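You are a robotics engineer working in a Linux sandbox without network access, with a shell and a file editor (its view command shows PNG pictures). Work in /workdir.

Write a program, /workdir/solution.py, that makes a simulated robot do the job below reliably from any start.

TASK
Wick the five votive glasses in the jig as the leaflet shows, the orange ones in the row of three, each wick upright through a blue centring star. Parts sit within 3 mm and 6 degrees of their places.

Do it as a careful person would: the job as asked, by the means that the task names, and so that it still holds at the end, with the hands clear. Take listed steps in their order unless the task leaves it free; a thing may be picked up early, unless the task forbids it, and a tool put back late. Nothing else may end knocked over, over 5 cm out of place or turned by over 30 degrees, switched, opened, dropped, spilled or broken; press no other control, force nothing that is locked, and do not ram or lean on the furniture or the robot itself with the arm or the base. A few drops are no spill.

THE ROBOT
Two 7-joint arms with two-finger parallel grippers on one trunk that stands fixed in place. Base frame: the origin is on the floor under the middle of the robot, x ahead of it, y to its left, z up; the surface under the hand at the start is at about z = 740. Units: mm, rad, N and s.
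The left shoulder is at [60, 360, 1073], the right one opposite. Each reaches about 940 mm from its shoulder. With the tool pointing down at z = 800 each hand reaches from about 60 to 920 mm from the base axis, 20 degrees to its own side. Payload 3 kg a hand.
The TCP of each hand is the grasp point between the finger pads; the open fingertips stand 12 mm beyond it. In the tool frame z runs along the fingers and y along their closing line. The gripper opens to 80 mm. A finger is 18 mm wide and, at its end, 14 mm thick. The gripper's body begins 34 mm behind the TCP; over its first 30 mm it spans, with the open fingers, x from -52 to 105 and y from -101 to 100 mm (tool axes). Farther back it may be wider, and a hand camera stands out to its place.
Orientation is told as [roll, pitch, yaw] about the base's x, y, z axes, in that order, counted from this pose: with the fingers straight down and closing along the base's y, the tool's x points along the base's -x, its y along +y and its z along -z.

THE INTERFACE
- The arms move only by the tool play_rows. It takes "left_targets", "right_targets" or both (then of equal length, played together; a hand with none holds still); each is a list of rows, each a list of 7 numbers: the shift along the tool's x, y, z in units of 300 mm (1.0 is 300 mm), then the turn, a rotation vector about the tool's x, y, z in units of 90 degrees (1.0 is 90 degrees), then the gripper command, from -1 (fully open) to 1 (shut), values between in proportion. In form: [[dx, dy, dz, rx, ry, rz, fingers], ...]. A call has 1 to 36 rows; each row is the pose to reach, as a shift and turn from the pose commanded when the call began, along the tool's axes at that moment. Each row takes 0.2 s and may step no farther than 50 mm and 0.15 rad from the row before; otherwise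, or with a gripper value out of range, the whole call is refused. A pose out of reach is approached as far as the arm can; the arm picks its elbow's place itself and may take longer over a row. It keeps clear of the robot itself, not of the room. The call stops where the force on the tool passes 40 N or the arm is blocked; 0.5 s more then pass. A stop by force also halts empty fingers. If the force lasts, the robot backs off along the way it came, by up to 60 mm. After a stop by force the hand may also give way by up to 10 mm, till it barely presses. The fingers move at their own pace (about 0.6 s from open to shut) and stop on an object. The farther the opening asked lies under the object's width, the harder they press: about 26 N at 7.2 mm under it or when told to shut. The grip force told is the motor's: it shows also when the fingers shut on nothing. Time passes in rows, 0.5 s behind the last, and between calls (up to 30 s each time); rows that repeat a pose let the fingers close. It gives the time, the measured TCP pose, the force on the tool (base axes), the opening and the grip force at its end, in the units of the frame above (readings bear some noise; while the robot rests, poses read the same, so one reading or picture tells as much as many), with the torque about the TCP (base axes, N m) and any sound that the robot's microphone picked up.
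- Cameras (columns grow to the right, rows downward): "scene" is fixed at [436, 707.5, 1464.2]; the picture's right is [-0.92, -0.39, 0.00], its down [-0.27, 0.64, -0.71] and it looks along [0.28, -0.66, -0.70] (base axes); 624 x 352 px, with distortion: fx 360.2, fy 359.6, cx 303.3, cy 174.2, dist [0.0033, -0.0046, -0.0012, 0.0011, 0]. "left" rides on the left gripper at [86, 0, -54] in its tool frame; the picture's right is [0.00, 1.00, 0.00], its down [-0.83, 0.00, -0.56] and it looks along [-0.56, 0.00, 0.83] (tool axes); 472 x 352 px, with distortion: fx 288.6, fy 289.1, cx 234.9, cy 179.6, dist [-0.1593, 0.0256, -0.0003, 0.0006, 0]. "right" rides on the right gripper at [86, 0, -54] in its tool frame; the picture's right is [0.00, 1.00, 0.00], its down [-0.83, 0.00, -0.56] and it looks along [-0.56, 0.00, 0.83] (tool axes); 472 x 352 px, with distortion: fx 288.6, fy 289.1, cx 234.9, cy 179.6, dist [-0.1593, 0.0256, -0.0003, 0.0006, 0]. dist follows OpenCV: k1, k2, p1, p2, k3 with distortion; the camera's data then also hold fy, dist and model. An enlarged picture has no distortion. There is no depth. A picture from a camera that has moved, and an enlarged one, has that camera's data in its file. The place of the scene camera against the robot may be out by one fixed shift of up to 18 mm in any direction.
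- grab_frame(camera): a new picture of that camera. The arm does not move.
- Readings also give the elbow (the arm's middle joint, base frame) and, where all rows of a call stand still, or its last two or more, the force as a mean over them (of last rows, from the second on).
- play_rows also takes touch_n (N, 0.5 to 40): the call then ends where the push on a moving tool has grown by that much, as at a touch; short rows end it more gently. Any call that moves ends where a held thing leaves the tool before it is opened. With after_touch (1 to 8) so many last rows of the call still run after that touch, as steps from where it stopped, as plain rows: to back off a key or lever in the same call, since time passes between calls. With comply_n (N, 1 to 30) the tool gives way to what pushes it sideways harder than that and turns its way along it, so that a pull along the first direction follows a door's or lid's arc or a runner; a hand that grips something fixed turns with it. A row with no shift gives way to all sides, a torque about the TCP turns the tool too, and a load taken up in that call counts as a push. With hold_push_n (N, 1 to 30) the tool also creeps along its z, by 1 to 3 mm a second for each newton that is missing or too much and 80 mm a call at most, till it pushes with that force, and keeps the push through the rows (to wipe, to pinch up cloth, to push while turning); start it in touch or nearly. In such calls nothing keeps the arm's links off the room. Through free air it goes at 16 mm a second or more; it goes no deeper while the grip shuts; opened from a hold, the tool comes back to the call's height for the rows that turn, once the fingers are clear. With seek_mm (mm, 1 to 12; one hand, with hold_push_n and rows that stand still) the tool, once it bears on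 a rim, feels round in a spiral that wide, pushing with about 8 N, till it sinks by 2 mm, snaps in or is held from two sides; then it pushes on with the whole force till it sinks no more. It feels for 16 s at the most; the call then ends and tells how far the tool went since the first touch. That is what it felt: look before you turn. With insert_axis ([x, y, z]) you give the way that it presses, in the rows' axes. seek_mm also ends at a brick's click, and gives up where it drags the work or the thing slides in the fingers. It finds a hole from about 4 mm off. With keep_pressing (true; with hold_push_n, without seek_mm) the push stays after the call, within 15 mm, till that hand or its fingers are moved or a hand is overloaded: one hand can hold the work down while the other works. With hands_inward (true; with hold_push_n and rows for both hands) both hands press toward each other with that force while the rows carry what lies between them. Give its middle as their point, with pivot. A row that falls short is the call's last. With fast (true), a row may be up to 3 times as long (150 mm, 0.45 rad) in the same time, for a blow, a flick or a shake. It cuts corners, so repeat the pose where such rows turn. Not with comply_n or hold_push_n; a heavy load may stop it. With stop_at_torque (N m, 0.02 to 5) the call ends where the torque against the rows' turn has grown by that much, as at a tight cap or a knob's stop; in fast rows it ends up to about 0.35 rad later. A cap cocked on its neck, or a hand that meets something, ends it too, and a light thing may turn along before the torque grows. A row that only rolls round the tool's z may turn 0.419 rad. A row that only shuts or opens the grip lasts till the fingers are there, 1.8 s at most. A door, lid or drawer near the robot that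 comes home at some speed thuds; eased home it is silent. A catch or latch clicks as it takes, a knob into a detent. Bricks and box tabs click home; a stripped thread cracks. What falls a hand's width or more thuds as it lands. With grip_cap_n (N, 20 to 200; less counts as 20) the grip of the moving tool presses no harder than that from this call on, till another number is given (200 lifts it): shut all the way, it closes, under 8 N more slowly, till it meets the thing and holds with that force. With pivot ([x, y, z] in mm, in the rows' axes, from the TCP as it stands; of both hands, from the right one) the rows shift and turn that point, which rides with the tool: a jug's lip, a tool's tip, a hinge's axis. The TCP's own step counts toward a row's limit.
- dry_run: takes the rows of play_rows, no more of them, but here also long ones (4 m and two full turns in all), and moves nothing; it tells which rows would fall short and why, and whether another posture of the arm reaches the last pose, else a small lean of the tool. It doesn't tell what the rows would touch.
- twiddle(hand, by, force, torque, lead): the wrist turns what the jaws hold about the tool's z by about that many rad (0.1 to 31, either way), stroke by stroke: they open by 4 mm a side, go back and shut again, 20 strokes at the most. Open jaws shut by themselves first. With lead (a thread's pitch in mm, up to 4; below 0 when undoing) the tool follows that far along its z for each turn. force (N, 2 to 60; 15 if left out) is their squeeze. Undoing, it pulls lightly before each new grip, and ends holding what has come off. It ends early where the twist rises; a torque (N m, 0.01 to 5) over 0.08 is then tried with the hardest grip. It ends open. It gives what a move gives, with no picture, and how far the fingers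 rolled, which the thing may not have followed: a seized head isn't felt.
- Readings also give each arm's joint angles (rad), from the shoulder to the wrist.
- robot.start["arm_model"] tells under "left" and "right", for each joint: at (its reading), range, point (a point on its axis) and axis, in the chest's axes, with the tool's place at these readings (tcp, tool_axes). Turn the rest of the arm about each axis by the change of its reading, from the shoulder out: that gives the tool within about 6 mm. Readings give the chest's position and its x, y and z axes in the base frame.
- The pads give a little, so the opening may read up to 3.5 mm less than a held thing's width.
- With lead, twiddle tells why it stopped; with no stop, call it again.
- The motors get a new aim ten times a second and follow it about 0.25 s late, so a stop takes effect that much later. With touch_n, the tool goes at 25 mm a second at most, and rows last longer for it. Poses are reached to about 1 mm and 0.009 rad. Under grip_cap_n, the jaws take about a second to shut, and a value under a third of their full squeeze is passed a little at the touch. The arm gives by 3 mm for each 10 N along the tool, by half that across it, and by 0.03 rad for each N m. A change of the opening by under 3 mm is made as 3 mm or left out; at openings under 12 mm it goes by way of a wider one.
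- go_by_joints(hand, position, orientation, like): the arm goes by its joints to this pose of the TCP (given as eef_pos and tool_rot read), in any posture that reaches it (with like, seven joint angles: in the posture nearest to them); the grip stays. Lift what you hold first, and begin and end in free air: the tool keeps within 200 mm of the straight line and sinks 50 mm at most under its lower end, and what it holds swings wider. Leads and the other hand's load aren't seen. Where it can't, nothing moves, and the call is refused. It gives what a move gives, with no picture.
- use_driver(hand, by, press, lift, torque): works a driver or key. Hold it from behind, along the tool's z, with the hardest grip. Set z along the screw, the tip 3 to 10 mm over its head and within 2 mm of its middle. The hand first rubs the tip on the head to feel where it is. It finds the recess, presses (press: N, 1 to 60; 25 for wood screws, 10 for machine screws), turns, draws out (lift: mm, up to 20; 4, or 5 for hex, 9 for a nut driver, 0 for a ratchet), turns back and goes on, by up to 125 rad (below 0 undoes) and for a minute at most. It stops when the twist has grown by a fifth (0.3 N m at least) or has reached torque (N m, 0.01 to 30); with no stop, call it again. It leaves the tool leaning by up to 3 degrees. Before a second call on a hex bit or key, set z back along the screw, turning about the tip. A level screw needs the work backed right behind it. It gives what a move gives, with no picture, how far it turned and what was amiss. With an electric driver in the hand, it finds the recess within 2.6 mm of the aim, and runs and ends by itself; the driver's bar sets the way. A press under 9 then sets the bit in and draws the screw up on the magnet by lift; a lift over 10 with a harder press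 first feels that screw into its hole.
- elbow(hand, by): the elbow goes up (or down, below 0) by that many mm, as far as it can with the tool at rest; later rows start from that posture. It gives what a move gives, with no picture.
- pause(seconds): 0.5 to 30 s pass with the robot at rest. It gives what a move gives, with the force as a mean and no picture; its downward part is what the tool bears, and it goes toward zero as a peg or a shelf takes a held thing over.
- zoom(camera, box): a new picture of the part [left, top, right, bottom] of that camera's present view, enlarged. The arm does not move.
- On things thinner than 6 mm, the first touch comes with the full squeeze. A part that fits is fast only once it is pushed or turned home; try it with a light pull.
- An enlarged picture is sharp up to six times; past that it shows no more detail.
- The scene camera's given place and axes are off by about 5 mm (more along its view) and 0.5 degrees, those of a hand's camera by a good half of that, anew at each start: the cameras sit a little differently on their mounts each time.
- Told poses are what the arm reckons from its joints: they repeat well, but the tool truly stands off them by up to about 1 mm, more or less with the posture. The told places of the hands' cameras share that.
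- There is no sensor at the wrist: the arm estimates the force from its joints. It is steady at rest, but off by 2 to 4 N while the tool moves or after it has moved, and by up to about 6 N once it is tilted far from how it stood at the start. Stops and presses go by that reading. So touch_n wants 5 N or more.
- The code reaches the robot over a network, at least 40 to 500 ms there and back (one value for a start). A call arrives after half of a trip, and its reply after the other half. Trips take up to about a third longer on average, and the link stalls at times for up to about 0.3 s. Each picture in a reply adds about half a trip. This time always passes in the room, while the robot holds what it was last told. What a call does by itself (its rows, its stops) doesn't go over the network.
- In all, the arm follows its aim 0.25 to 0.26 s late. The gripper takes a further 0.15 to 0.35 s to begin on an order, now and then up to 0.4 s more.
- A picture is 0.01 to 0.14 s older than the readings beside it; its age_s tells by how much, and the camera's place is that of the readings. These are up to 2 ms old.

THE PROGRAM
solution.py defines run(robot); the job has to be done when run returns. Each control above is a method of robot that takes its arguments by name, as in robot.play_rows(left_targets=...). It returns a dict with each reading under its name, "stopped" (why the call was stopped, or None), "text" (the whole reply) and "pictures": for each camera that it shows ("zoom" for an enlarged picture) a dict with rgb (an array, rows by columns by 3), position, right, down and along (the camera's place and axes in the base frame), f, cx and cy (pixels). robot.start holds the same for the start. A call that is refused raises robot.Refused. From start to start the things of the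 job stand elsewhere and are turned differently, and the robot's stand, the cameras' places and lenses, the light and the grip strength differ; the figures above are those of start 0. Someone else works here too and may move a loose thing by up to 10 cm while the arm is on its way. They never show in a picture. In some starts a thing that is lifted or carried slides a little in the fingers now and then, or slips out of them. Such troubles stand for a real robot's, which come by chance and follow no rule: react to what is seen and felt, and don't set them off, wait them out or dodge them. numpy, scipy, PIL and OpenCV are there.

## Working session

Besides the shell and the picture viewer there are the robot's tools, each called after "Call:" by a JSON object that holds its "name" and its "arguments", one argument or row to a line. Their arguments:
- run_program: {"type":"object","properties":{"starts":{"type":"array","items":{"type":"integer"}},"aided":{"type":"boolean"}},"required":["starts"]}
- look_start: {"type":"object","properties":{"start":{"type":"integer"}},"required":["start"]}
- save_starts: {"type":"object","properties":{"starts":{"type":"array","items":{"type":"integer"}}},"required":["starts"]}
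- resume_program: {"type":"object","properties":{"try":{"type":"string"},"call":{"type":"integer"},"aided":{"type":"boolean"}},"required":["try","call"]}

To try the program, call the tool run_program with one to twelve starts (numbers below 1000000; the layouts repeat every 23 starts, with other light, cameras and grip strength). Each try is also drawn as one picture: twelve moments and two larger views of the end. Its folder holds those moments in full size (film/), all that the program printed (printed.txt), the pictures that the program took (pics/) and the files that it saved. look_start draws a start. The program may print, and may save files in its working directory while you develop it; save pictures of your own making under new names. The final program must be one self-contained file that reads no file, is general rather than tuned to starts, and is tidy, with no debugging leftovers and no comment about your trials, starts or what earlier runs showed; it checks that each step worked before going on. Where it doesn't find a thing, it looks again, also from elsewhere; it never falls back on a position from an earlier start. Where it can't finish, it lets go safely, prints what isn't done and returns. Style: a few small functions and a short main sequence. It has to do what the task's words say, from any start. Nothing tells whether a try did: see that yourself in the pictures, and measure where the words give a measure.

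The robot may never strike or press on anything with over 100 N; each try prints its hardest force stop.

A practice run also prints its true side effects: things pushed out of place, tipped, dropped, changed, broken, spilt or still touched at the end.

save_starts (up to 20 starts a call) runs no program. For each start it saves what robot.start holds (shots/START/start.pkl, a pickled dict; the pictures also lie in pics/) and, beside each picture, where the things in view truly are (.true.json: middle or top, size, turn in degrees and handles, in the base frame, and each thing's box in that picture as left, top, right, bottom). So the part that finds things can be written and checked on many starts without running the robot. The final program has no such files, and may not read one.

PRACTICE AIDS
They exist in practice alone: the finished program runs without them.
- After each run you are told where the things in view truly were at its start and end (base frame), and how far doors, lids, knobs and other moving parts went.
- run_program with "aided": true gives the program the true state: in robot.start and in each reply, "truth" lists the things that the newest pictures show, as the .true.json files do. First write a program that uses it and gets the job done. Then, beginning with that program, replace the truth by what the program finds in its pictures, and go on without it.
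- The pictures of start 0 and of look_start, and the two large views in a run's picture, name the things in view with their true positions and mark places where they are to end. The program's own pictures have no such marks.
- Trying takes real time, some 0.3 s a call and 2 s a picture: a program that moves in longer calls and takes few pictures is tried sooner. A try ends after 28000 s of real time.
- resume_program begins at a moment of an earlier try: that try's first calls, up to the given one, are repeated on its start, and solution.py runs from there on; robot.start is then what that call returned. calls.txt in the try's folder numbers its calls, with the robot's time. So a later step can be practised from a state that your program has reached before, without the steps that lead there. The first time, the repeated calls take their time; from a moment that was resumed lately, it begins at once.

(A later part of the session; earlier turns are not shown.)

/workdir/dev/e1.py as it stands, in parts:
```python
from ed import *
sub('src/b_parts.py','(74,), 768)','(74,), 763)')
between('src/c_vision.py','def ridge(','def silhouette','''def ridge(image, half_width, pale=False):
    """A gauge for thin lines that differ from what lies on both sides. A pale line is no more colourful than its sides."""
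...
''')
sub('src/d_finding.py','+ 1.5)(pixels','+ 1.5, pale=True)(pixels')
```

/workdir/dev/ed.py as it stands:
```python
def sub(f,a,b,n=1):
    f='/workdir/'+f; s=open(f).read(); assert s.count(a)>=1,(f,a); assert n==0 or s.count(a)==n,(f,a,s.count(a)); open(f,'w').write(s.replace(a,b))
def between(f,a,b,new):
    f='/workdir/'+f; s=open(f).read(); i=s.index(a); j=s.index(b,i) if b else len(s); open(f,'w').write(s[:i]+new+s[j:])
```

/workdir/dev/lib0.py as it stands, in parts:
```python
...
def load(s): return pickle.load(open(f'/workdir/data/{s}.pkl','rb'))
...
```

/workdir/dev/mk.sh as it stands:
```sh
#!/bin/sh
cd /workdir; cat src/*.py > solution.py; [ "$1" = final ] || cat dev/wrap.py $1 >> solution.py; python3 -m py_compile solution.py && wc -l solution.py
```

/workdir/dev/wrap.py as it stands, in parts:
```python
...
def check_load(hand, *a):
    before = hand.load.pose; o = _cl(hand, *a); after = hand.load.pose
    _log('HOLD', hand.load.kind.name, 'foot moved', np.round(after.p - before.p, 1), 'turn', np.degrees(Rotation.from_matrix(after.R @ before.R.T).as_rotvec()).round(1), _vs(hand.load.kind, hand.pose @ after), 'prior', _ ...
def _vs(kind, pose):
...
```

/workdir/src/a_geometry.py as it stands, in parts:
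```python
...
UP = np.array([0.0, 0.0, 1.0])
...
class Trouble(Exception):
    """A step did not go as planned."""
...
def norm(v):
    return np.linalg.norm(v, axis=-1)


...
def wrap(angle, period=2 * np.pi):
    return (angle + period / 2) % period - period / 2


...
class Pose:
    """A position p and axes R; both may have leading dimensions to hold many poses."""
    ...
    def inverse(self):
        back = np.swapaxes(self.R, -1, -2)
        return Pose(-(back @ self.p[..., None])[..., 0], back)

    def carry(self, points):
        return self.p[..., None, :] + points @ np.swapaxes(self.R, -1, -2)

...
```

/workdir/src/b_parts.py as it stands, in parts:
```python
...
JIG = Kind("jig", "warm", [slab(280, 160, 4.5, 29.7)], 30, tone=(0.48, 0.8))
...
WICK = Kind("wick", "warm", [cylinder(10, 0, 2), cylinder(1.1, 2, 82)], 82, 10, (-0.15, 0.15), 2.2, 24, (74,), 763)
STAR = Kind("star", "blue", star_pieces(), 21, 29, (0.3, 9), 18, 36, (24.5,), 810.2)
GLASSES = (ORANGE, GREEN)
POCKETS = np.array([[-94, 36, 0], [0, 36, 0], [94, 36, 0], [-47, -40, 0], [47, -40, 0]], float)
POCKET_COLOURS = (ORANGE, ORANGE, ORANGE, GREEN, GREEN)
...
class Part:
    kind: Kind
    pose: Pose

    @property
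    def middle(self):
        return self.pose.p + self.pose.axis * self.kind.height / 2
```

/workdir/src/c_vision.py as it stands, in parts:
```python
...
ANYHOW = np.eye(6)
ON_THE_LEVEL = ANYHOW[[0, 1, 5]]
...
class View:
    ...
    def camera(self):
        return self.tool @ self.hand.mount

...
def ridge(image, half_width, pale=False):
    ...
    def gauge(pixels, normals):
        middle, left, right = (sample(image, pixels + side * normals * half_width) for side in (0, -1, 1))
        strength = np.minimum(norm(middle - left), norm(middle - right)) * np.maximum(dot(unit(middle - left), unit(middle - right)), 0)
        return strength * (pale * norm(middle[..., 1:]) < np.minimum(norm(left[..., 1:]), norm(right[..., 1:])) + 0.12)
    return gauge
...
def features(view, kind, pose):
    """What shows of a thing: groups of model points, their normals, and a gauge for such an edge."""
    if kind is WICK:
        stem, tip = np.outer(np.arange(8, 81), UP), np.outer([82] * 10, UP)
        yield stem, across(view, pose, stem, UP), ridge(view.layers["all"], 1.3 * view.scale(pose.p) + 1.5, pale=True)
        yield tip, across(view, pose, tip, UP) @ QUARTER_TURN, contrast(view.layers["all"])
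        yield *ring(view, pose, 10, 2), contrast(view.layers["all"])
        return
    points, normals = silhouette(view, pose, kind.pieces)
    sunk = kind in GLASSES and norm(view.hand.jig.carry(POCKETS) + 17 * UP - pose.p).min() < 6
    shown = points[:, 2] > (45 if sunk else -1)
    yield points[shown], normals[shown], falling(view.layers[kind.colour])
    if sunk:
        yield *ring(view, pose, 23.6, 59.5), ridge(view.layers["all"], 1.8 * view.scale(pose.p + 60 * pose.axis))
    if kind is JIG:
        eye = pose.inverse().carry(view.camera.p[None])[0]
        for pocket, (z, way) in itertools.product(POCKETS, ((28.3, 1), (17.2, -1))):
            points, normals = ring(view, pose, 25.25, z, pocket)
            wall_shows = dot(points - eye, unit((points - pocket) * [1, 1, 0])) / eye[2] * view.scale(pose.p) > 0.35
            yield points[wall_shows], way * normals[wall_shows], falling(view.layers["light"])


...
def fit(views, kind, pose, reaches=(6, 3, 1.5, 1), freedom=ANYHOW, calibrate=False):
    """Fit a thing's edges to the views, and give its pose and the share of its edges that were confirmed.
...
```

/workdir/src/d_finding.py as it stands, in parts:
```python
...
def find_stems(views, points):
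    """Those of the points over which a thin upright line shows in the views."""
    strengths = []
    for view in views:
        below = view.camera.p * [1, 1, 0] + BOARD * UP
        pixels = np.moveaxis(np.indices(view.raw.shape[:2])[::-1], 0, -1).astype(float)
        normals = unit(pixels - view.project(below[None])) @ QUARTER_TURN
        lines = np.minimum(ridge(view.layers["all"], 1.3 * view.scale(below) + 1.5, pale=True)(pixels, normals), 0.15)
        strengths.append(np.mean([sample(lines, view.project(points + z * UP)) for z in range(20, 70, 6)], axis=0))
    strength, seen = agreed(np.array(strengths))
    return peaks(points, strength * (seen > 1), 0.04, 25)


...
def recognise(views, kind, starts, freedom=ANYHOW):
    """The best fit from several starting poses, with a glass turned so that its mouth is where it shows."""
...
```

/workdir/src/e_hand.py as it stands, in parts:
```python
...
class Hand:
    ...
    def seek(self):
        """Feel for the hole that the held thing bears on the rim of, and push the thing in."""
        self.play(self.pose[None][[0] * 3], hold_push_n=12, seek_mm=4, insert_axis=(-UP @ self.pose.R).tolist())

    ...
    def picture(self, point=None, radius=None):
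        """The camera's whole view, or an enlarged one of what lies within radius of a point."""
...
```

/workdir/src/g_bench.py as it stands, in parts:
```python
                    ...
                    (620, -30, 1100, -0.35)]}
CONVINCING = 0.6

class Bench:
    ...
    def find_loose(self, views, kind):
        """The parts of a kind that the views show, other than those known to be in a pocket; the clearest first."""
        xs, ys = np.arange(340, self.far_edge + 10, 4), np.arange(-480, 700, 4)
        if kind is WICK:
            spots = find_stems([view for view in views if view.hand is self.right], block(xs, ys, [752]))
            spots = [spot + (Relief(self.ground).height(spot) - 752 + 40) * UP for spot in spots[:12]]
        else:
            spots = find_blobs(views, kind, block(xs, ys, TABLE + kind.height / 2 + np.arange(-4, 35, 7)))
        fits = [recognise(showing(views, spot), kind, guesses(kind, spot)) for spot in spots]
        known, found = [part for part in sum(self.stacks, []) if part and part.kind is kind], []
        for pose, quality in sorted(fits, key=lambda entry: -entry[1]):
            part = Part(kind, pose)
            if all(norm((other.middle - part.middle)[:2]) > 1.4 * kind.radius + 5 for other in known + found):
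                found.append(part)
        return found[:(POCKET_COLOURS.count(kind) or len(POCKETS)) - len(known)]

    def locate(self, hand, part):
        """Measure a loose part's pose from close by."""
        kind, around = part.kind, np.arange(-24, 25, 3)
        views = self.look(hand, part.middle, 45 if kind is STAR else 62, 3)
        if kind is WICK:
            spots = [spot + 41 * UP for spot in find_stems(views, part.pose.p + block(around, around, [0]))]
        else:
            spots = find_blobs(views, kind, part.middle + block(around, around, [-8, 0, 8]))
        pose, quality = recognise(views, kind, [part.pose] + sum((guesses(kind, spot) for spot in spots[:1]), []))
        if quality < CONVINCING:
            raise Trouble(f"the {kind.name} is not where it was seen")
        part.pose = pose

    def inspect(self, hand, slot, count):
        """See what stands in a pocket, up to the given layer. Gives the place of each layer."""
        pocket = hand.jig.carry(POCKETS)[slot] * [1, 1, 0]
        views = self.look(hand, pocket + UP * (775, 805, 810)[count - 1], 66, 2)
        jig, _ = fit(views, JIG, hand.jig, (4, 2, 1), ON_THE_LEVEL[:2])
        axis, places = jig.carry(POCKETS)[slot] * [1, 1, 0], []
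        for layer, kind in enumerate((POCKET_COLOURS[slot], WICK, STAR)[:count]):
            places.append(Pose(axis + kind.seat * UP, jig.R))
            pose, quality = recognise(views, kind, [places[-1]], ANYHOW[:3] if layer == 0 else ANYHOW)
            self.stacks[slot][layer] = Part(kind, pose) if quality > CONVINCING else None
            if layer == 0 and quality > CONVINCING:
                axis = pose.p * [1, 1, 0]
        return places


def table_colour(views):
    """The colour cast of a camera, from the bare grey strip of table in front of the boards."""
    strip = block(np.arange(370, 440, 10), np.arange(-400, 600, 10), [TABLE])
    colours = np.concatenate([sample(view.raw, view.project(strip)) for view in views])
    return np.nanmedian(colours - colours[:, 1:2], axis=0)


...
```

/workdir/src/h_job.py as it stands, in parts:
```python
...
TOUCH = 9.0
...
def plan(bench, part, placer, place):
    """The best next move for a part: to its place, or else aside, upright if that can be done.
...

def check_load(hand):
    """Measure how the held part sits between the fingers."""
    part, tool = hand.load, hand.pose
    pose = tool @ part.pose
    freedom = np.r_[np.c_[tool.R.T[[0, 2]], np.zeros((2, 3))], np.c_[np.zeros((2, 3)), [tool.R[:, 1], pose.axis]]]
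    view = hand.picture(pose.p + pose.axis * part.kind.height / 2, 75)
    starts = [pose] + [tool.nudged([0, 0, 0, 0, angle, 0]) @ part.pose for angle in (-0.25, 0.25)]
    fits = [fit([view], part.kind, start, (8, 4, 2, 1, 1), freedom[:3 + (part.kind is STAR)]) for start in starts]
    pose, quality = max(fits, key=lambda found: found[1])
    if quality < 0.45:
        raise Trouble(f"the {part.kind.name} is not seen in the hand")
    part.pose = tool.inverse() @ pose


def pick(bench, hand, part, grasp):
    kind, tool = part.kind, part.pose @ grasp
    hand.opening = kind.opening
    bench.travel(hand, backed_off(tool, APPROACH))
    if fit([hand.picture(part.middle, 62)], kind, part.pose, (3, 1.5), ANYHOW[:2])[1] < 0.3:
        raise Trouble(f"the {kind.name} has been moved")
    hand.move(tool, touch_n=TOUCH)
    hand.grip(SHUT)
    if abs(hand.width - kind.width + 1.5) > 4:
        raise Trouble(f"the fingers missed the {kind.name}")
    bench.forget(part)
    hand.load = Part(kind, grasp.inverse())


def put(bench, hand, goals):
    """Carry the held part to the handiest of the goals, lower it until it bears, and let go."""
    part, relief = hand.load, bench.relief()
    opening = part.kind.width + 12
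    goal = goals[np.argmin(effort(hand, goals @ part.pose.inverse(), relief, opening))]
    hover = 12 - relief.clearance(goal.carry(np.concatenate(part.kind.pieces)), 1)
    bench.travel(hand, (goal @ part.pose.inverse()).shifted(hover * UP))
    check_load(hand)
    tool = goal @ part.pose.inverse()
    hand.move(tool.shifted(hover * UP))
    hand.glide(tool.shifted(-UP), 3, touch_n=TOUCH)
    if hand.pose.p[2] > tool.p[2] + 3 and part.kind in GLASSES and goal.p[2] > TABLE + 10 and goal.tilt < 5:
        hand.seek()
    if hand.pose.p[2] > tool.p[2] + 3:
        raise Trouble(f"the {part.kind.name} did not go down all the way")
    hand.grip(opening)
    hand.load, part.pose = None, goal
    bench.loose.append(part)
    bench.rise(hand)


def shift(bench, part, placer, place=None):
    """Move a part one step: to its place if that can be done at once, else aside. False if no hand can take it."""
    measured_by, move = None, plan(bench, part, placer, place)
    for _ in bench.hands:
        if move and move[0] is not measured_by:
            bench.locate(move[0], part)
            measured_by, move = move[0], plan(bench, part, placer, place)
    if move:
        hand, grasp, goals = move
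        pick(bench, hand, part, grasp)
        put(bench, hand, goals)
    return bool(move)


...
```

```bash
cd /workdir; dev/lg 015_start3 'fit' | grep -v 'play\|go_b\|wick\|star\|board' | sed -e 's/ v \[[^]]*\]//' | head -120 | cut -c1-170
```

```text
[33 39s] fit#0 jig [661.3 80 740 ] ax[0 0 100] yaw0.7 d [-2.7 -3 0 ] q0.74 
[33 39s] fit#1 jig [663.2 82.4 740 ] ax[0 0 100] yaw0.8 d [1.9 2.5 0 ] q0.95 
[33 39s] fit#2 jig [662.7 81.1 740 ] ax[0 0 100] yaw-179.2 d [-1.3 -1.9 0 ] q0.74 
[33 39s] fit#3 jig [663.2 82.4 740 ] ax[0 0 100] yaw-179.2 d [0.5 1.3 0 ] q0.63 
[47 65s] fit#4 jig [663.8 82.3 740 ] ax[0 0 100] yaw0.9 d [-0.2 -0.7 0 ] q0.97 
[47 65s] fit#5 jig [662.9 83.6 740 ] ax[0 0 100] yaw1.0 d [-0.9 1.3 0 ] q0.88 
[47 65s] fit#6 jig [663.7 82.5 740 ] ax[0 0 100] yaw-179.0 d [-0.3 -0.5 0 ] q0.81 
[47 65s] fit#7 jig [662.9 83.4 740 ] ax[0 0 100] yaw-178.9 d [-0.8 0.9 0 ] q0.60 
[47 65s] recognise#10 orange glass [625.6 554.8 762.2] ax[-10.8 99.3 5.3] yaw-175.9 d [5.6 -29.2 19.2] q0.50 err [0.4 0.6 -1.2] tilt 87.0/90
[47 65s] recognise#11 orange glass [605.7 255 763.3] ax[9.5 -99.5 3 ] yaw-174.5 d [-2.3 31 20.3] q0.67 err [0.6 0.1 -0.8] tilt 88.3/90
[47 65s] recognise#12 orange glass [691.4 304.9 752.6] ax[-0.6 1.7 100 ] yaw90.4 d [-0.6 -3.1 -11.4] q0.59 err [1.2 0.4 -1.4] tilt 1.1/0
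[47 65s] recognise#13 orange glass [626 556 759.5] ax[-11.3 98.8 10.1] yaw173.5 d [10 16 -11.5] q0.61 err [0.6 1.7 -2.5] tilt 84.2/90
[47 65s] recognise#14 green glass [509.2 426.9 750.2] ax[-42.8 2 90.4] yaw-67.8 d [17.2 -1.1 -6.8] q0.50 err [0.4 -0.5 0.3] tilt 25.4/25
[47 65s] recognise#15 green glass [602.6 446.6 755.1] ax[1.2 -0.1 100 ] yaw98.4 d [-1.4 -1.4 -15.9] q0.61 err [-0.1 0.6 1.1] tilt 0.7/0
[60 96s] recognise#33 orange glass [605.2 254.4 766.8] ax[10.3 -99.5 -1.3] yaw-174.6 d [-0.6 -0.6 3.5] q0.88 err [0.3 -0.5 1.4] tilt 90.7/90
[60 96s] PICK right orange glass [605.2 254.4 766.8] ax[10.3 -99.5 -1.3] yaw-174.6 tool [609.5 212.6 766.2] ax[5 36.1 -93.1] yaw-82.1 theta 70
[64 103s] fit#34 orange glass [604.9 255 766.8] ax[10.3 -99.5 -1.3] yaw-174.6 d [-0.3 0.6 0 ] q0.91 
[66 108s] PUT right 120 goals [440 220 740] ax[0 0 100] yaw0.0
[72 116s] fit#35 orange glass [438.5 63.1 752.5] ax[2.2 -3.9 99.9] yaw-120.1 d [-1.2 2.2 0.5] q0.88 
[72 116s] fit#36 orange glass [446.1 49.8 755.8] ax[-14.1 24.4 95.9] yaw-121.1 d [11.6 -20.1 2.4] q0.57 
[72 116s] fit#37 orange glass [438.3 63.3 752.5] ax[2.4 -4.3 99.9] yaw-120.1 d [-6.5 11.4 -0.7] q0.92 
[72 116s] HOLD orange glass foot moved [-0.5 0 -2.7] turn [-0 -2.5 0 ] err [-0.9 2 1.5] tilt 2.8/1 prior err [-0.2 0.8 1 ] tilt 0.3/1
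[90 147s] recognise#38 orange glass [625 555.2 767.1] ax[-8.9 99.6 -3 ] yaw-172.0 d [-1 -0.8 7.6] q0.93 err [0.4 1 1.2] tilt 91.7/90
[90 147s] PICK left orange glass [625 555.2 767.1] ax[-8.9 99.6 -3 ] yaw-172.0 tool [621.3 597 765.8] ax[3.4 -52.5 -85 ] yaw95.6 theta 60
[94 152s] fit#39 orange glass [625.5 554.3 767.1] ax[-8.9 99.6 -3 ] yaw-172.0 d [0.5 -0.8 0 ] q0.78 
[96 156s] PUT left 96 goals [440 220 740] ax[0 0 100] yaw0.0
[101 165s] fit#40 orange glass [437.8 -63.6 752 ] ax[4.8 7.5 99.6] yaw90.4 d [-2.5 -4.4 0 ] q0.50 
[101 165s] fit#41 orange glass [435 -68.5 753.7] ax[10.2 16.9 98 ] yaw90.8 d [-0.2 -0.3 0.4] q0.47 
[101 165s] fit#42 orange glass [446.4 -48.6 752.2] ax[-10.9 -20 97.4] yaw90.9 d [0.9 1.6 -1.1] q0.48 
[101 165s] HOLD orange glass foot moved [-2.5 -0 -4.4] turn [-0 -5.1 -0 ] err [-0.8 -2.4 -0.1] tilt 5.1/2 prior err [0.5 -0.3 0 ] tilt 0.3/2
[105 172s] ADVANCE slot 0 count 1
[112 181s] fit#43 jig [663.3 83.5 740 ] ax[0 0 100] yaw1.0 d [0.3 -0 0 ] q0.82 
[112 181s] recognise#44 orange glass [570.7 115 745.3] ax[0 0 100] yaw1.0 d [2.1 -2.8 -11.9] q0.09 
[120 192s] recognise#45 orange glass [442.1 -61 740.7] ax[0.5 0 100 ] yaw108.3 d [2.1 -1 0.7] q0.72 err [1.2 0 0.7] tilt 0.3/0
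[120 192s] PICK left orange glass [442.1 -61 740.7] ax[0.5 0 100 ] yaw108.3 tool [442.2 -61 782.7] ax[-0.5 -0 -100 ] yaw93.3 theta 0
[123 196s] fit#46 orange glass [442.2 -60.7 740.7] ax[0.5 0 100 ] yaw108.3 d [0.2 0.3 0 ] q0.89 
[125 201s] PUT left 24 goals [568.6 117.8 757.2] ax[0 0 100] yaw1.0
[129 206s] fit#47 orange glass [569.6 118.2 779.3] ax[-0.1 -0.7 100 ] yaw121.3 d [0 -0.1 -2.6] q0.76 
[129 206s] fit#48 orange glass [568.9 120.7 775.6] ax[6.9 -24.7 96.6] yaw121.9 d [-3.6 12.5 -7.6] q0.52 
[129 206s] fit#49 orange glass [569.6 118.3 779.3] ax[0.1 -1.4 100 ] yaw121.3 d [2.9 -9.9 -4 ] q0.76 
[129 206s] HOLD orange glass foot moved [-0.1 0 2.6] turn [-0 0.3 -0 ] err [1.6 -0.1 -0.7] tilt 0.4/0 prior err [1.5 0.1 1.9] tilt 0.2/0
[133 213s] ADVANCE slot 0 count 1
[138 219s] fit#50 jig [663.2 84.2 740 ] ax[0 0 100] yaw1.0 d [0.3 0.7 0 ] q0.80 
[138 219s] recognise#51 orange glass [568.3 119.4 756.3] ax[0 0 100] yaw1.0 d [-0.2 0.9 -0.9] q0.62 err [1.3 1.4 0.3] tilt 0.0/0
[138 219s] ADVANCE slot 1 count 1
[143 225s] fit#52 jig [663.5 83.8 740 ] ax[0 0 100] yaw1.0 d [0.5 0.2 0 ] q0.71 
[143 225s] recognise#53 orange glass [661.7 120.7 766.9] ax[0 0 100] yaw1.0 d [-1.1 0.9 9.7] q0.15 
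[153 241s] recognise#54 orange glass [441 58.9 740.6] ax[0.5 0.2 100 ] yaw31.1 d [1 -1.1 0.6] q0.81 err [1.1 -0 0.6] tilt 0.3/0
[153 241s] PICK left orange glass [441 58.9 740.6] ax[0.5 0.2 100 ] yaw31.1 tool [441.2 59 782.6] ax[-5.3 16.5 -98.5] yaw106.0 theta 10
[156 247s] fit#55 orange glass [441 59.1 740.6] ax[0.5 0.2 100 ] yaw31.1 d [0 0.2 0 ] q0.93 
[158 251s] PUT left 24 goals [662.8 119.8 757.2] ax[0 0 100] yaw1.0
[162 256s] fit#56 orange glass [662.7 121.1 780.5] ax[4.2 -15.9 98.6] yaw30.7 d [-0.6 2.2 -0.6] q0.80 
[162 256s] fit#57 orange glass [662.7 121.1 780.7] ax[4.2 -16 98.6] yaw30.7 d [-3.5 12.3 -1.7] q0.77 
[162 256s] fit#58 orange glass [662.6 121.5 777.8] ax[7 -25.7 96.4] yaw30.4 d [2.1 -7.3 -4.6] q0.77 
[162 256s] HOLD orange glass foot moved [2.2 -0 1 ] turn [-0 9.5 0 ] err [2 -1.7 -0.9] tilt 9.5/1 prior err [1.2 0.8 0.1] tilt 0.2/1
[165 262s] text: ['the left tool went since the first touch: [0.3, -0.1, -10.8]', 'stopped in row 3 (left hand): it sank and bears again, or is held from two sides; the c
[167 266s] ADVANCE slot 1 count 1
[174 274s] fit#59 jig [663.8 84 740 ] ax[0 0 100] yaw1.0 d [0.9 0.4 0 ] q0.78 
[174 274s] recognise#60 orange glass [663.2 120.4 756.7] ax[0 0 100] yaw1.0 d [0.1 0.4 -0.5] q0.73 err [1.2 1.4 0.7] tilt 0.0/0
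[174 274s] ADVANCE slot 2 count 1
[179 280s] fit#61 jig [663.5 84.4 740 ] ax[0 0 100] yaw1.0 d [0.5 0.8 0 ] q0.92 
[179 280s] recognise#62 orange glass [756.6 122.6 744.2] ax[0 0 100] yaw1.0 d [-0.2 0.5 -13 ] q0.14 
[188 295s] recognise#63 orange glass [690.7 305.8 754.9] ax[0.5 0.6 100 ] yaw80.3 d [-0.7 1 2.3] q0.77 err [0.8 1 0.9] tilt 0.4/0
[188 295s] PICK left orange glass [690.7 305.8 754.9] ax[0.5 0.6 100 ] yaw80.3 tool [690.8 306.1 796.9] ax[-0.5 -0.6 -100 ] yaw125.3 theta 0
[191 300s] fit#64 orange glass [690.5 306.9 754.9] ax[0.5 0.6 100 ] yaw80.3 d [-0.1 1 0 ] q0.90 
[193 304s] PUT left 24 goals [756.8 122.1 757.2] ax[0 0 100] yaw1.0
[197 308s] fit#65 orange glass [756.9 122.4 779.6] ax[3.4 -3 99.9] yaw91.1 d [-0.3 0.3 -2 ] q0.88 
[197 308s] fit#66 orange glass [755.1 124.1 772.2] ax[28 -26.6 92.2] yaw88.8 d [-9.6 9.2 -10.7] q0.44 
[197 308s] fit#67 orange glass [756.8 122.5 779.5] ax[3.9 -3.5 99.9] yaw91.1 d [7.1 -6.8 -3.3] q0.87 
[197 308s] HOLD orange glass foot moved [0.4 -0 2 ] turn [0 2.7 0 ] err [1.9 -0.5 -1.5] tilt 2.6/0 prior err [1.2 0.2 0.6] tilt 0.2/0
[200 315s] text: ['the left tool went since the first touch: [-0.3, 0.5, -6.3]', 'stopped in row 3 (left hand): it sank and bears again, or is held from two sides; the co
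[202 318s] ADVANCE slot 2 count 1
[208 325s] fit#68 jig [664.2 84 740 ] ax[0 0 100] yaw1.0 d [1.3 0.4 0 ] q0.69 
[208 325s] recognise#69 orange glass [756.8 122.4 756.4] ax[0 0 100] yaw1.0 d [-0.8 0.8 -0.8] q0.57 err [1.8 1.4 0.4] tilt 0.0/0
[208 325s] !! TROUBLE in advance no orange glass was found
[208 325s] PRINT no orange glass was found
[208 325s] RECOVER 
[232 352s] fit#70 jig [663.2 82.4 740 ] ax[0 0 100] yaw0.8 d [0 0 0] q0.80 
[232 352s] fit#71 jig [662.9 83.6 740 ] ax[0 0 100] yaw1.0 d [0 0 0] q0.77 
[232 352s] recognise#74 orange glass [664.2 116.3 756.1] ax[-1.5 5.6 99.8] yaw-145.5 d [0.2 -3.7 -7.9] q0.20 
[232 352s] recognise#75 orange glass [757.5 120.7 764.5] ax[-2.3 2.2 99.9] yaw111.0 d [1.5 0.7 0.5] q0.43 err [1.8 0.4 8.5] tilt 1.8/0
[232 352s] recognise#76 orange glass [566.9 118.2 755.9] ax[3.1 -0.1 100 ] yaw50.8 d [-1.1 2.2 12.9] q0.26 
[232 352s] recognise#77 green glass [509 427.2 748.5] ax[-42.5 1.2 90.5] yaw-144.2 d [17 -0.8 -8.5] q0.48 err [0.2 -0.4 -1.3] tilt 25.2/25
[232 352s] recognise#78 green glass [603.1 446.1 755 ] ax[0.9 1.1 100 ] yaw-96.5 d [-0.9 -1.9 -16 ] q0.50 err [0.3 0.4 1 ] tilt 0.8/0
[232 352s] ADVANCE slot 2 count 1
[239 373s] fit#96 jig [663.9 84.6 740 ] ax[0 0 100] yaw1.0 d [1 1 0] q0.71 
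[239 373s] recognise#97 orange glass [756.5 123 756.3] ax[0 0 100] yaw1.0 d [-0.8 0.8 -0.9] q0.70 err [1.5 2 0.3] tilt 0.0/0
[239 373s] ADVANCE slot 3 count 1
[244 380s] fit#98 jig [663.4 84.4 740 ] ax[0 0 100] yaw1.0 d [0.5 0.8 0 ] q0.73 
[244 380s] recognise#99 green glass [621.6 44.6 763.9] ax[0 0 100] yaw1.0 d [4.5 1 6.7] q0.05 
[253 395s] recognise#100 green glass [603.8 446.9 755.4] ax[0 1.2 100 ] yaw-14.5 d [0.8 0.8 0.5] q0.65 err [0.8 1.2 1.4] tilt 0.7/0
[253 395s] PICK left green glass [603.8 446.9 755.4] ax[0 1.2 100 ] yaw-14.5 tool [603.8 447.4 797.4] ax[-0 -1.2 -100 ] yaw150.5 theta 0
[256 400s] fit#101 green glass [602.8 447.8 755.4] ax[0 1.2 100 ] yaw-14.5 d [-1.1 1 0 ] q0.87 
[258 405s] PUT left 24 goals [617.1 43.6 757.2] ax[0 0 100] yaw1.0
[263 411s] fit#102 green glass [617 42.6 780.7] ax[-1.6 4.7 99.9] yaw-59.0 d [0.1 -0.5 -1.9] q0.69 
[263 411s] fit#103 green glass [618.5 37.8 768.9] ax[2 -7.7 99.7] yaw-58.9 d [-1.3 4.7 -15 ] q0.51 
[263 411s] fit#104 green glass [617 42.7 780.7] ax[-1.4 4.1 99.9] yaw-59.0 d [3 -10.3 -3.2] q0.69 
[263 411s] HOLD green glass foot moved [-0.3 0 1.9] turn [-0 -2.3 0 ] err [0.6 0.9 -0.3] tilt 2.5/1 prior err [0.8 0.1 1.6] tilt 0.2/1
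[266 418s] text: ['the left tool went since the first touch: [0.0, 0.4, -6.3]', 'stopped in row 3 (left hand): it sank and bears again, or is held from two sides; the com
[268 421s] ADVANCE slot 3 count 1
[274 428s] fit#105 jig [663.9 84 740 ] ax[0 0 100] yaw1.0 d [0.9 0.4 0 ] q0.62 
[274 428s] recognise#106 green glass [616.8 43.9 756.6] ax[0 0 100] yaw1.0 d [-0.8 0.8 -0.6] q0.68 err [0.8 0.9 0.6] tilt 0.0/0
[274 428s] ADVANCE slot 4 count 1
[279 434s] fit#107 jig [663.2 84.3 740 ] ax[0 0 100] yaw1.0 d [0.2 0.7 0 ] q0.73 
[279 434s] recognise#108 green glass [712.4 38.3 760.8] ax[0 0 100] yaw1.0 d [1.5 -6.8 3.6] q0.08 
[289 450s] recognise#109 green glass [508.7 428.6 750.4] ax[-41.2 0.7 91.1] yaw-26.7 d [-0.3 1.3 1.8] q0.71 err [0.3 0.8 0.7] tilt 24.3/25
[289 450s] PICK left green glass [508.7 428.6 750.4] ax[-41.2 0.7 91.1] yaw-26.7 tool [491.4 428.9 788.6] ax[-9.7 -5.3 -99.4] yaw-175.5 theta 30
[293 458s] fit#110 green glass [508.5 429 750.4] ax[-41.2 0.7 91.1] yaw-26.7 d [-0.2 0.4 0 ] q1.00 
[295 462s] PUT left 24 goals [710.9 45.1 757.2] ax[0 0 100] yaw1.0
[300 469s] fit#111 green glass [710.7 45.5 777.3] ax[0.3 -10.5 99.4] yaw-119.3 d [-0 -0.1 -4.5] q0.40 
[300 469s] fit#112 green glass [711 27.7 779 ] ax[-0.3 28.1 96 ] yaw-120.2 d [0.1 -7.4 -4.1] q0.43 
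[300 469s] fit#113 green glass [710.7 45.6 776.5] ax[0.4 -14.5 98.9] yaw-119.4 d [0.1 -10.3 -6.6] q0.35 
[300 469s] !! TROUBLE in put the green glass is not seen in the hand
[300 469s] !! TROUBLE in advance the green glass is not seen in the hand
[300 469s] PRINT the green glass is not seen in the hand
[300 469s] RECOVER 
[302 471s] fit#114 green glass [710.9 45.8 779.1] ax[0.3 -10.5 99.4] yaw-119.2 d [-0 0.4 -4.1] q0.40 
[302 471s] fit#115 green glass [711.2 26.4 780.4] ax[-0.3 29.3 95.6] yaw-120.1 d [0.1 -8.5 -4.1] q0.42 
[302 471s] fit#116 green glass [710.9 45.8 779.6] ax[0.3 -8.4 99.7] yaw-119.1 d [0.2 -10 -5 ] q0.40 
[329 502s] fit#117 jig [663.2 82.4 740 ] ax[0 0 100] yaw0.8 d [0 0 0] q0.68 
```

```bash
cd /workdir/dev; cat > e2.py <<'E'
from ed import *
sub('src/c_vision.py','np.outer(np.arange(8, 81), UP), np.outer([82] * 10, UP)','np.outer(np.arange(8, 81, 0.5), UP), np.outer([82] * 12, UP)')
sub('src/c_vision.py','return strength * (pale','return 0.6 ** pale * strength * (pale')
sub('src/d_finding.py','pale=True)(pixels, normals), 0.15)','pale=True)(pixels, normals), 0.09)')
sub('src/d_finding.py','(seen > 1), 0.04, 25)','(seen > 1), 0.024, 25)')
sub('src/b_parts.py','''    kind: Kind
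    pose: Pose
''','''    kind: Kind
    pose: Pose
    seen_by: object = None  # the hand that has measured it from close by
''')
sub('src/g_bench.py','CONVINCING = 0.6','CONVINCING = 0.5')
sub('src/g_bench.py','''            if all(norm(''','''            if quality > 0.35 * (kind is WICK) and all(norm(''')
sub('src/g_bench.py','''        part.pose = pose

''','''        part.pose, part.seen_by = pose, hand

''')
between('src/g_bench.py','''        jig, _ = fit(views, JIG, hand.jig, (4, 2, 1)''','def table_colour','''        jig, quality = fit(views, JIG, hand.jig, (4, 2, 1), ON_THE_LEVEL[:2])
        axis, places = jig.carry(POCKETS)[slot] * [1, 1, 0], []
        layers = zip((POCKET_COLOURS[slot], WICK, STAR)[:count], (ANYHOW[:3], ANYHOW[[0, 1, 3, 4]], ANYHOW), (0.4, 0.5, 0.5))
        for layer, (kind, freedom, least) in enumerate(layers):
            places.append(Pose(axis + kind.seat * UP, jig.R))
            pose, quality = recognise(views, kind, [places[-1]], freedom)
            self.stacks[slot][layer] = Part(kind, pose, hand) if quality > least else None
            if layer == 0 and quality > least:
                axis = pose.p * [1, 1, 0]
        return places


''')
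between('src/h_job.py','def check_load','def pick','''def check_load(hand):
    """Measure how the held part sits between the fingers."""
    part, tool = hand.load, hand.pose
    if hand.width < part.kind.width / 3:
        raise Trouble(f"the {part.kind.name} has slipped out")
    pose = tool @ part.pose
    view = hand.picture(pose.p + pose.axis * part.kind.height / 2, 75)
    pose, quality = fit([view], part.kind, pose, (8, 4, 2, 1, 1), np.c_[view.camera.R.T[:2], np.zeros((2, 3))])
    part.pose = tool.inverse() @ pose


''')
sub('src/h_job.py','''    if abs(hand.width - kind.width + 1.5) > 4:''','''    if not max(kind.width - 5.5, 0.7) < hand.width < kind.width + 2.5:''')
sub('src/h_job.py','''    hand.load = Part(kind, grasp.inverse())
''','''    hand.load = Part(kind, grasp.inverse())
    check_load(hand)
''')
sub('src/h_job.py','''3, touch_n=TOUCH)''','''3, touch_n=TOUCH * (1 + (part.kind in GLASSES)))''')
sub('src/h_job.py','''    measured_by, move = None, plan(bench, part, placer, place)
    for _ in bench.hands:
        if move and move[0] is not measured_by:
            bench.locate(move[0], part)
            measured_by, move = move[0], plan(bench, part, placer, place)
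''','''    move = plan(bench, part, placer, place)
    for _ in bench.hands:
        if move and move[0] is not part.seen_by:
            bench.locate(move[0], part)
            move = plan(bench, part, placer, place)
''')
sub('src/e_hand.py','seek_mm=4','seek_mm=3')
sub('dev/wrap.py','hand.load.pose = before if hand.load.kind in GLASSES else after','hand.load.pose = before')
E
python3 e2.py; ./mk.sh; grep -n '^336\|^335\|^337' ../runs/015_start3/calls.txt | cut -c1-200
```

```text
1129 solution.py
335:335 523.6 s play_rows
336:336 523.7 s zoom
337:337 527.0 s play_rows
```

Call:
{"name": "run_program", "arguments": {
  "starts": [1,3,7,9],
  "aided": true
}}

```text
start 1: the program ran to its end; ended at 1453 s after 945 calls; force stops 0; side effects: none; picture: runs/016_start1/film.png
truly, at the start (base frame, mm): wicking jig middle [656.0, 122.0, 755.0], turned -7.0 degrees; votive glass middle [808.0, 323.0, 784.0], turned 8.0 degrees; votive wick middle [808.0, -83.0, 792.0], turned 90.0 degrees; wick centring star middle [745.0, -43.0, 761.0], turned -115.0 degrees; votive glass middle [739.0, 451.0, 784.0], turned -166.0 degrees; votive wick middle [808.0, -129.0, 792.0], turned 90.0 degrees; wick centring star middle [653.0, -88.0, 764.0], turned 87.0 degrees; votive glass middle [654.0, 299.0, 784.0], turned -106.0 degrees; votive wick middle [808.0, -175.0, 792.0], turned 90.0 degrees; wick centring star middle [705.0, -220.0, 765.0], turned 168.0 degrees; votive glass middle [657.0, 545.0, 777.0], turned 134.0 degrees; votive wick middle [808.0, -221.0, 792.0], turned 90.0 degrees; wick centring star middle [526.0, -48.0, 750.0], turned -1.0 degrees; votive glass middle [636.0, 428.0, 784.0], turned -115.0 degrees; votive wick middle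 [808.0, -267.0, 792.0], turned 90.0 degrees; wick centring star middle [634.0, -215.0, 764.0], turned -90.0 degrees
truly, at the end (base frame, mm): wicking jig middle [656.0, 122.0, 755.0], turned -7.0 degrees; votive glass middle [754.0, 146.0, 786.0], turned -47.0 degrees; votive wick middle [698.0, 78.0, 803.0], turned 101.0 degrees; wick centring star middle [745.0, -43.0, 761.0], turned -115.0 degrees; votive glass middle [660.0, 159.0, 786.0], turned 171.0 degrees; votive wick middle [660.0, 159.0, 803.0], turned 128.0 degrees; wick centring star middle [699.0, 83.0, 820.0], turned -7.0 degrees; votive glass middle [567.0, 169.0, 786.0], turned -124.0 degrees; votive wick middle [754.0, 146.0, 803.0], turned 43.0 degrees; wick centring star middle [605.0, 93.0, 820.0], turned -7.0 degrees; votive glass middle [698.0, 77.0, 786.0], turned 107.0 degrees; votive wick middle [605.0, 88.0, 803.0], turned 150.0 degrees; wick centring star middle [567.0, 174.0, 820.0], turned -7.0 degrees; votive glass middle [605.0, 88.0, 786.0], turned -148.0 degrees; votive wick middle [567.0, 169.0, 803.0], turned 146.0 degrees; wick centring star middle [655.0, 156.0, 820.0], turned 113.0 degrees

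start 3: the program ran to its end; ended at 1051 s after 661 calls; force stops 1, the hardest at 40 N; side effects: none; picture: runs/016_start3/film.png
truly, at the start (base frame, mm): wicking jig middle [662.0, 83.0, 755.0], turned 1.0 degrees; votive glass middle [690.0, 305.0, 784.0], turned -36.0 degrees; votive wick middle [758.0, -83.0, 792.0], turned 90.0 degrees; wick centring star middle [674.0, -100.0, 764.0], turned -90.0 degrees; votive glass middle [622.0, 584.0, 765.0], turned 5.0 degrees; votive wick middle [758.0, -129.0, 792.0], turned 90.0 degrees; wick centring star middle [674.0, -175.0, 765.0], turned -90.0 degrees; votive glass middle [608.0, 225.0, 765.0], turned -174.0 degrees; votive wick middle [758.0, -175.0, 792.0], turned 90.0 degrees; wick centring star middle [674.0, -250.0, 764.0], turned -90.0 degrees; votive glass middle [603.0, 446.0, 784.0], turned -24.0 degrees; votive wick middle [758.0, -221.0, 792.0], turned 90.0 degrees; wick centring star middle [584.0, -135.0, 764.0], turned -90.0 degrees; votive glass middle [496.0, 428.0, 777.0], turned -8.0 degrees; votive wick middle [758.0, -267.0, 792.0], turned 90.0 degrees; wick centring star middle [593.0, -231.0, 764.0], turned -136.0 degrees
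truly, at the end (base frame, mm): wicking jig middle [655.0, 84.0, 755.0], turned 2.0 degrees; votive glass middle [748.0, 123.0, 786.0], turned -27.0 degrees; votive wick middle [702.0, 45.0, 803.0], turned 92.0 degrees; wick centring star middle [674.0, -100.0, 764.0], turned -90.0 degrees; votive glass middle [560.0, 117.0, 786.0], turned -100.0 degrees; votive wick middle [551.0, 124.0, 802.0], turned 87.0 degrees; wick centring star middle [674.0, -175.0, 765.0], turned -90.0 degrees; votive glass middle [654.0, 120.0, 786.0], turned 171.0 degrees; votive wick middle [654.0, 120.0, 803.0], turned 74.0 degrees; wick centring star middle [674.0, -250.0, 764.0], turned -90.0 degrees; votive glass middle [609.0, 42.0, 786.0], turned -63.0 degrees; votive wick middle [609.0, 43.0, 803.0], turned 104.0 degrees; wick centring star middle [443.0, 217.0, 750.0], turned -119.0 degrees; votive glass middle [703.0, 45.0, 786.0], turned -106.0 degrees; votive wick middle [747.0, 123.0, 803.0], turned 58.0 degrees; wick centring star middle [593.0, -231.0, 764.0], turned -136.0 degrees

start 7: the program ran to its end; ended at 1330 s after 760 calls; force stops 1, the hardest at 42 N; side effects: none; picture: runs/016_start7/film.png
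truly, at the start (base frame, mm): wicking jig middle [678.0, 115.0, 755.0], turned -90.0 degrees; votive glass middle [825.0, 503.0, 784.0], turned 92.0 degrees; votive wick middle [808.0, -83.0, 792.0], turned 90.0 degrees; wick centring star middle [739.0, -100.0, 764.0], turned -66.0 degrees; votive glass middle [787.0, 362.0, 784.0], turned 37.0 degrees; votive wick middle [808.0, -129.0, 792.0], turned 90.0 degrees; wick centring star middle [724.0, -175.0, 765.0], turned -90.0 degrees; votive glass middle [709.0, 298.0, 784.0], turned -84.0 degrees; votive wick middle [808.0, -175.0, 792.0], turned 90.0 degrees; wick centring star middle [724.0, -250.0, 764.0], turned -90.0 degrees; votive glass middle [750.0, 552.0, 777.0], turned -106.0 degrees; votive wick middle [808.0, -221.0, 792.0], turned 90.0 degrees; wick centring star middle [623.0, -79.0, 763.0], turned 111.0 degrees; votive glass middle [496.0, 346.0, 765.0], turned -90.0 degrees; votive wick middle [808.0, -267.0, 792.0], turned 90.0 degrees; wick centring star middle [555.0, -72.0, 755.0], turned 29.0 degrees
truly, at the end (base frame, mm): wicking jig middle [579.0, 124.0, 755.0], turned -104.0 degrees; votive glass middle [591.0, 24.0, 786.0], turned 109.0 degrees; votive wick middle [639.0, 207.0, 803.0], turned 49.0 degrees; wick centring star middle [739.0, -100.0, 764.0], turned -66.0 degrees; votive glass middle [614.0, 115.0, 786.0], turned -23.0 degrees; votive wick middle [615.0, 116.0, 803.0], turned 62.0 degrees; votive glass middle [638.0, 206.0, 786.0], turned -109.0 degrees; votive wick middle [808.0, -175.0, 792.0], turned 90.0 degrees; votive glass middle [529.0, 96.0, 792.0], turned -97.0 degrees; votive wick middle [552.0, 181.0, 803.0], turned 120.0 degrees; wick centring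 star middle [623.0, -79.0, 763.0], turned 111.0 degrees; votive glass middle [552.0, 180.0, 786.0], turned 76.0 degrees; votive wick middle [592.0, 24.0, 803.0], turned 100.0 degrees; wick centring star middle [555.0, -72.0, 755.0], turned 29.0 degrees; wick board middle [708.0, -175.0, 747.0], turned -90.0 degrees; votive board middle [698.0, 408.0, 747.0], turned -89.0 degrees

start 9: the program ran to its end; ended at 1936 s after 1328 calls; force stops 0; side effects: none; picture: runs/016_start9/film.png
truly, at the start (base frame, mm): wicking jig middle [628.0, 15.0, 755.0], turned -90.0 degrees; votive glass middle [775.0, 236.0, 784.0], turned -177.0 degrees; votive wick middle [758.0, -183.0, 792.0], turned 90.0 degrees; wick centring star middle [698.0, -241.0, 764.0], turned -60.0 degrees; votive glass middle [702.0, 403.0, 784.0], turned -111.0 degrees; votive wick middle [758.0, -229.0, 792.0], turned 90.0 degrees; wick centring star middle [810.0, -311.0, 755.0], turned -159.0 degrees; votive glass middle [676.0, 216.0, 784.0], turned 52.0 degrees; votive wick middle [758.0, -275.0, 792.0], turned 90.0 degrees; wick centring star middle [687.0, -327.0, 764.0], turned 50.0 degrees; votive glass middle [705.0, 327.0, 784.0], turned 101.0 degrees; votive wick middle [758.0, -321.0, 792.0], turned 90.0 degrees; wick centring star middle [563.0, -296.0, 764.0], turned 81.0 degrees; votive glass middle [569.0, 263.0, 784.0], turned 23.0 degrees; votive wick middle [758.0, -367.0, 792.0], turned 90.0 degrees; wick centring star middle [467.0, -174.0, 750.0], turned 20.0 degrees
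truly, at the end (base frame, mm): wicking jig middle [622.0, 13.0, 755.0], turned -90.0 degrees; votive glass middle [657.0, -80.0, 786.0], turned 165.0 degrees; votive wick middle [574.0, 68.0, 801.0], turned 112.0 degrees; wick centring star middle [698.0, -241.0, 764.0], turned -60.0 degrees; votive glass middle [658.0, 13.0, 786.0], turned -142.0 degrees; votive wick middle [658.0, 108.0, 803.0], turned 104.0 degrees; wick centring star middle [810.0, -311.0, 755.0], turned -159.0 degrees; votive glass middle [659.0, 107.0, 786.0], turned 45.0 degrees; votive wick middle [656.0, -80.0, 803.0], turned 100.0 degrees; wick centring star middle [437.0, 197.0, 750.0], turned 136.0 degrees; votive glass middle [582.0, -34.0, 786.0], turned 108.0 degrees; votive wick middle [581.0, -33.0, 803.0], turned 120.0 degrees; wick centring star middle [654.0, 9.0, 820.0], turned 150.0 degrees; votive glass middle [582.0, 60.0, 786.0], turned -95.0 degrees; votive wick middle [657.0, 13.0, 803.0], turned 116.0 degrees; wick centring star middle [656.0, 103.0, 820.0], turned 150.0 degrees
```

```bash
cd /workdir; cat > dev/sm <<'E'
#!/bin/sh
# summary of a run
grep -h 'TROUBLE in \(pick\|put\)\|PRINT\|CRASH\|END\|STOP\|text:\|PICK\|Error' /workdir/runs/$1/log.txt | sed -e 's/ q \[[^]]*\]//' -e 's/  */ /g' -e 's/\[ /[/g' -e 's/\. / /g' -e 's/\.\]/]/g' -e 's/ax\[[^]]*\] //g' | cut -c1-${2:-200}
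E
chmod +x dev/sm; dev/sm 016_start7
```

```text
[60 108s] PICK left green glass [526.5 346.5 765.7] yaw92.5 tool [508.5 346.3 766 ] yaw-179.4 theta 100
[105 190s] PICK left green glass [470.1 32.1 766.5] yaw-150.2 tool [449.2 68.6 766.4] yaw116.3 theta 70
[139 245s] PICK left orange glass [709.1 298.3 754.2] yaw-2.5 tool [708.8 299 796.2] yaw132.5 theta 0
[173 299s] PICK left orange glass [786.9 361.7 754.1] yaw32.9 tool [787.3 361.6 796.1] yaw167.9 theta 0
[217 372s] PICK left green glass [749.2 539.5 750 ] yaw-153.5 tool [749.6 556.1 788.5] yaw88.5 theta 10
[239 409s] PICK left orange glass [824.3 503 754.4] yaw-165.0 tool [824.9 502.4 796.3] yaw164.7 theta 30
[255 436s]  play l 11 [713.5, 21.4, 808.0] [-0 -30 15] w 49.6 F [-1.6, 0.3, 1.6] {'touch_n': 18.0} STOP stopped in row 11 (left hand): the force on the tool changed by as much as was asked; the comman
[256 439s]  play l 3 [714.1, 21.3, 797.6] [1 -29 14] w 49.6 F [0.4, 0.8, -0.3] {'hold_push_n': 12, 'seek_mm': 3, 'insert_axis': [0.5029426489776035, 0.0017286384188429788, 0.8643180569955765]} STOP st
[256 439s] text: ['the left tool went since the first touch: [0.6, -0.1, -10.4]', 'stopped in row 3 (left hand): it sank and bears again, or is held from two sides; the commanded pose is now the measu
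[279 475s] PICK left green glass [441.6 -17.8 740.3] yaw128.7 tool [441.8 -18.3 782.3] yaw83.7 theta 0
[290 494s]  play l 11 [637.8, 162.2, 808.7] [0 -1 -60] w 49.6 F [-0.6, -0.7, 0.7] {'touch_n': 18.0} STOP stopped in row 11 (left hand): the force on the tool changed by as much as was asked; the comma
[291 498s]  play l 3 [637.1, 162.7, 797.5] [-0 0 -60] w 49.6 F [-1.5, -1.0, 1.8] {'hold_push_n': 12, 'seek_mm': 3, 'insert_axis': [0.008999878500492078, -0.006999659337702242, 0.9999350013656553]} STO
[291 498s] text: ['the left tool went since the first touch: [-0.7, 0.5, -11.3]', 'stopped in row 3 (left hand): it sank and bears again, or is held from two sides; the commanded pose is now the measu
[313 532s] PICK left green glass [541.4 20.1 740.3] yaw-96.2 tool [541.7 20.1 782.3] yaw128.8 theta 0
[325 553s]  play l 11 [637.3, 67.9, 809.5] [0 0 -60] w 49.6 F [-0.9, -0.5, 1.2] {'touch_n': 18.0} STOP stopped in row 10 (left hand): the force on the tool changed by as much as was asked; the command
[326 556s]  play l 3 [637.3, 68.3, 798.7] [-1 0 -60] w 49.6 F [1.6, -1.7, 0.2] {'hold_push_n': 12, 'seek_mm': 3, 'insert_axis': [0.0, 0.0, 1.0]} STOP stopped in row 3 (left hand): it sank and bears ag
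[326 556s] text: ['the left tool went since the first touch: [-0.2, 0.3, -10.6]', 'stopped in row 3 (left hand): it sank and bears again, or is held from two sides; the commanded pose is now the measu
[347 587s] PICK left wick [806.9 -81.6 751.5] yaw0.7 tool [807 -82.6 825.5] yaw135.5 theta 30
[386 654s] PICK right wick [807.9 -127.3 750.6] yaw-0.3 tool [807.4 -127.9 824.6] yaw-135.3 theta 20
[405 688s] PICK right wick [713.5 116.7 763 ] yaw-90.0 tool [713.3 116.8 837 ] yaw-135.0 theta 10
[434 734s] PICK right wick [439.7 221 739.6] yaw-43.3 tool [439.4 220.4 813.6] yaw-73.3 theta 10
[468 792s] PICK right wick [807.8 -264.8 751.3] yaw15.7 tool [807.7 -265.3 825.3] yaw-149.4 theta 10
[502 849s] PICK right wick [807.2 -218.7 752.1] yaw-0.3 tool [807.2 -219.2 826.1] yaw179.7 theta 10
[525 888s] PICK right green glass [637.2 70 754.4] yaw-90.0 tool [637.2 70 796.4] yaw-90.0 theta 0
[537 905s]  play r 11 [638.2, 70.6, 823.6] [0 0 90] w 48.9 F [3.0, -1.4, 1.9] {'touch_n': 18.0} STOP stopped in row 7 (right hand): the force on the tool changed by as much as was asked; the commanded
[538 923s] text: ['the right tool went since the first touch: [-0.9, 0.4, 0.6]']
[538 923s] !! TROUBLE in put the green glass did not go down all the way
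[538 923s] PRINT the green glass did not go down all the way
[545 932s]  play r 3 [525.3, 99.8, 826.1] [-1 -0 90] w 48.6 F [0.4, -3.1, 3.3] STOP stopped in row 3 (right hand): the force on the tool passed its limit at 42 N (the readings are from after the stop)
[545 932s] !! TROUBLE in put the right hand stopped short: stopped in row 3 (right hand): the force on the tool passed its limit at 42 N (the readings are from after the stop); the commanded pose is n
[607 1046s] PICK right green glass [525.9 96.6 757.3] yaw-104.7 tool [525.9 96.6 799.3] yaw-89.7 theta 0
[618 1064s]  play r 11 [527.8, 92.5, 808.1] [-1 -0 90] w 49.1 F [1.5, 1.2, 2.9] {'touch_n': 18.0} STOP stopped in row 11 (right hand): the force on the tool changed by as much as was asked; the comman
[619 1078s]  play r 3 [527.2, 98.2, 800.7] [-1 1 90] w 49.0 F [1.7, 0.9, 2.4] {'hold_push_n': 12, 'seek_mm': 3, 'insert_axis': [0.004999979166692707, 0.00899976600224519, 0.9999470008056615]} STOP sto
[619 1078s] text: ['the right tool went since the first touch: [-0.7, 6.3, -7.2]', 'stops so far: 1, the hardest at 42 N', 'stopped in row 3 (right hand): it sank and bears again, or is held from two 
[627 1090s] PICK right green glass [527.3 98.3 758.9] yaw-104.7 tool [527.3 98.3 800.9] yaw-89.7 theta 0
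[639 1109s]  play r 11 [528.4, 92.2, 807.3] [-0 0 90] w 49.0 F [3.0, 2.9, 1.0] {'touch_n': 18.0} STOP stopped in row 11 (right hand): the force on the tool changed by as much as was asked; the command
[640 1123s]  play r 3 [528.0, 100.9, 801.4] [1 3 94] w 48.9 F [2.8, 0.0, 1.4] {'hold_push_n': 12, 'seek_mm': 3, 'insert_axis': [8.673617379884035e-19, 0.005999964000064801, 0.9999820000539998]} STOP s
[640 1123s] text: ['the right tool went since the first touch: [-0.4, 9.4, -6.0]', 'stops so far: 1, the hardest at 42 N', 'stopped in row 3 (right hand): it sank and bears again, or is held from two 
[658 1150s] PICK right green glass [551.4 181.5 755.1] yaw-10.5 tool [551.6 181.3 797.1] yaw-70.5 theta 0
[662 1158s]  play r 4 [552.2, 181.4, 809.9] [0 -0 110] w 72.0 F [2.4, 0.1, 0.2] {'touch_n': 9.0} STOP stopped in row 4 (right hand): the force on the tool changed by as much as was asked; the commande
[662 1158s] !! TROUBLE in pick the right hand stopped short: stopped in row 4 (right hand): the force on the tool changed by as much as was asked; the commanded pose now lies on the row's line, as far
[662 1158s] PRINT the right hand stopped short: stopped in row 4 (right hand): the force on the tool changed by as much as was asked; the commanded pose now lies on the row's line, as far along as the
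[696 1215s] PRINT no green glass was found
[727 1271s] PRINT no green glass was found
[760 1330s] PRINT no green glass was found
[760 1330s] CRASH Traceback (most recent call last):
 if _NREC[0] > _MAXREC: raise RuntimeError('too many recoveries')
RuntimeError: too many recoveries
[760 1330s] PRINT CRASH any recoveries')
RuntimeError: too many recoveries
[760 1330s] END cpu 66 min elbow -355.9
```

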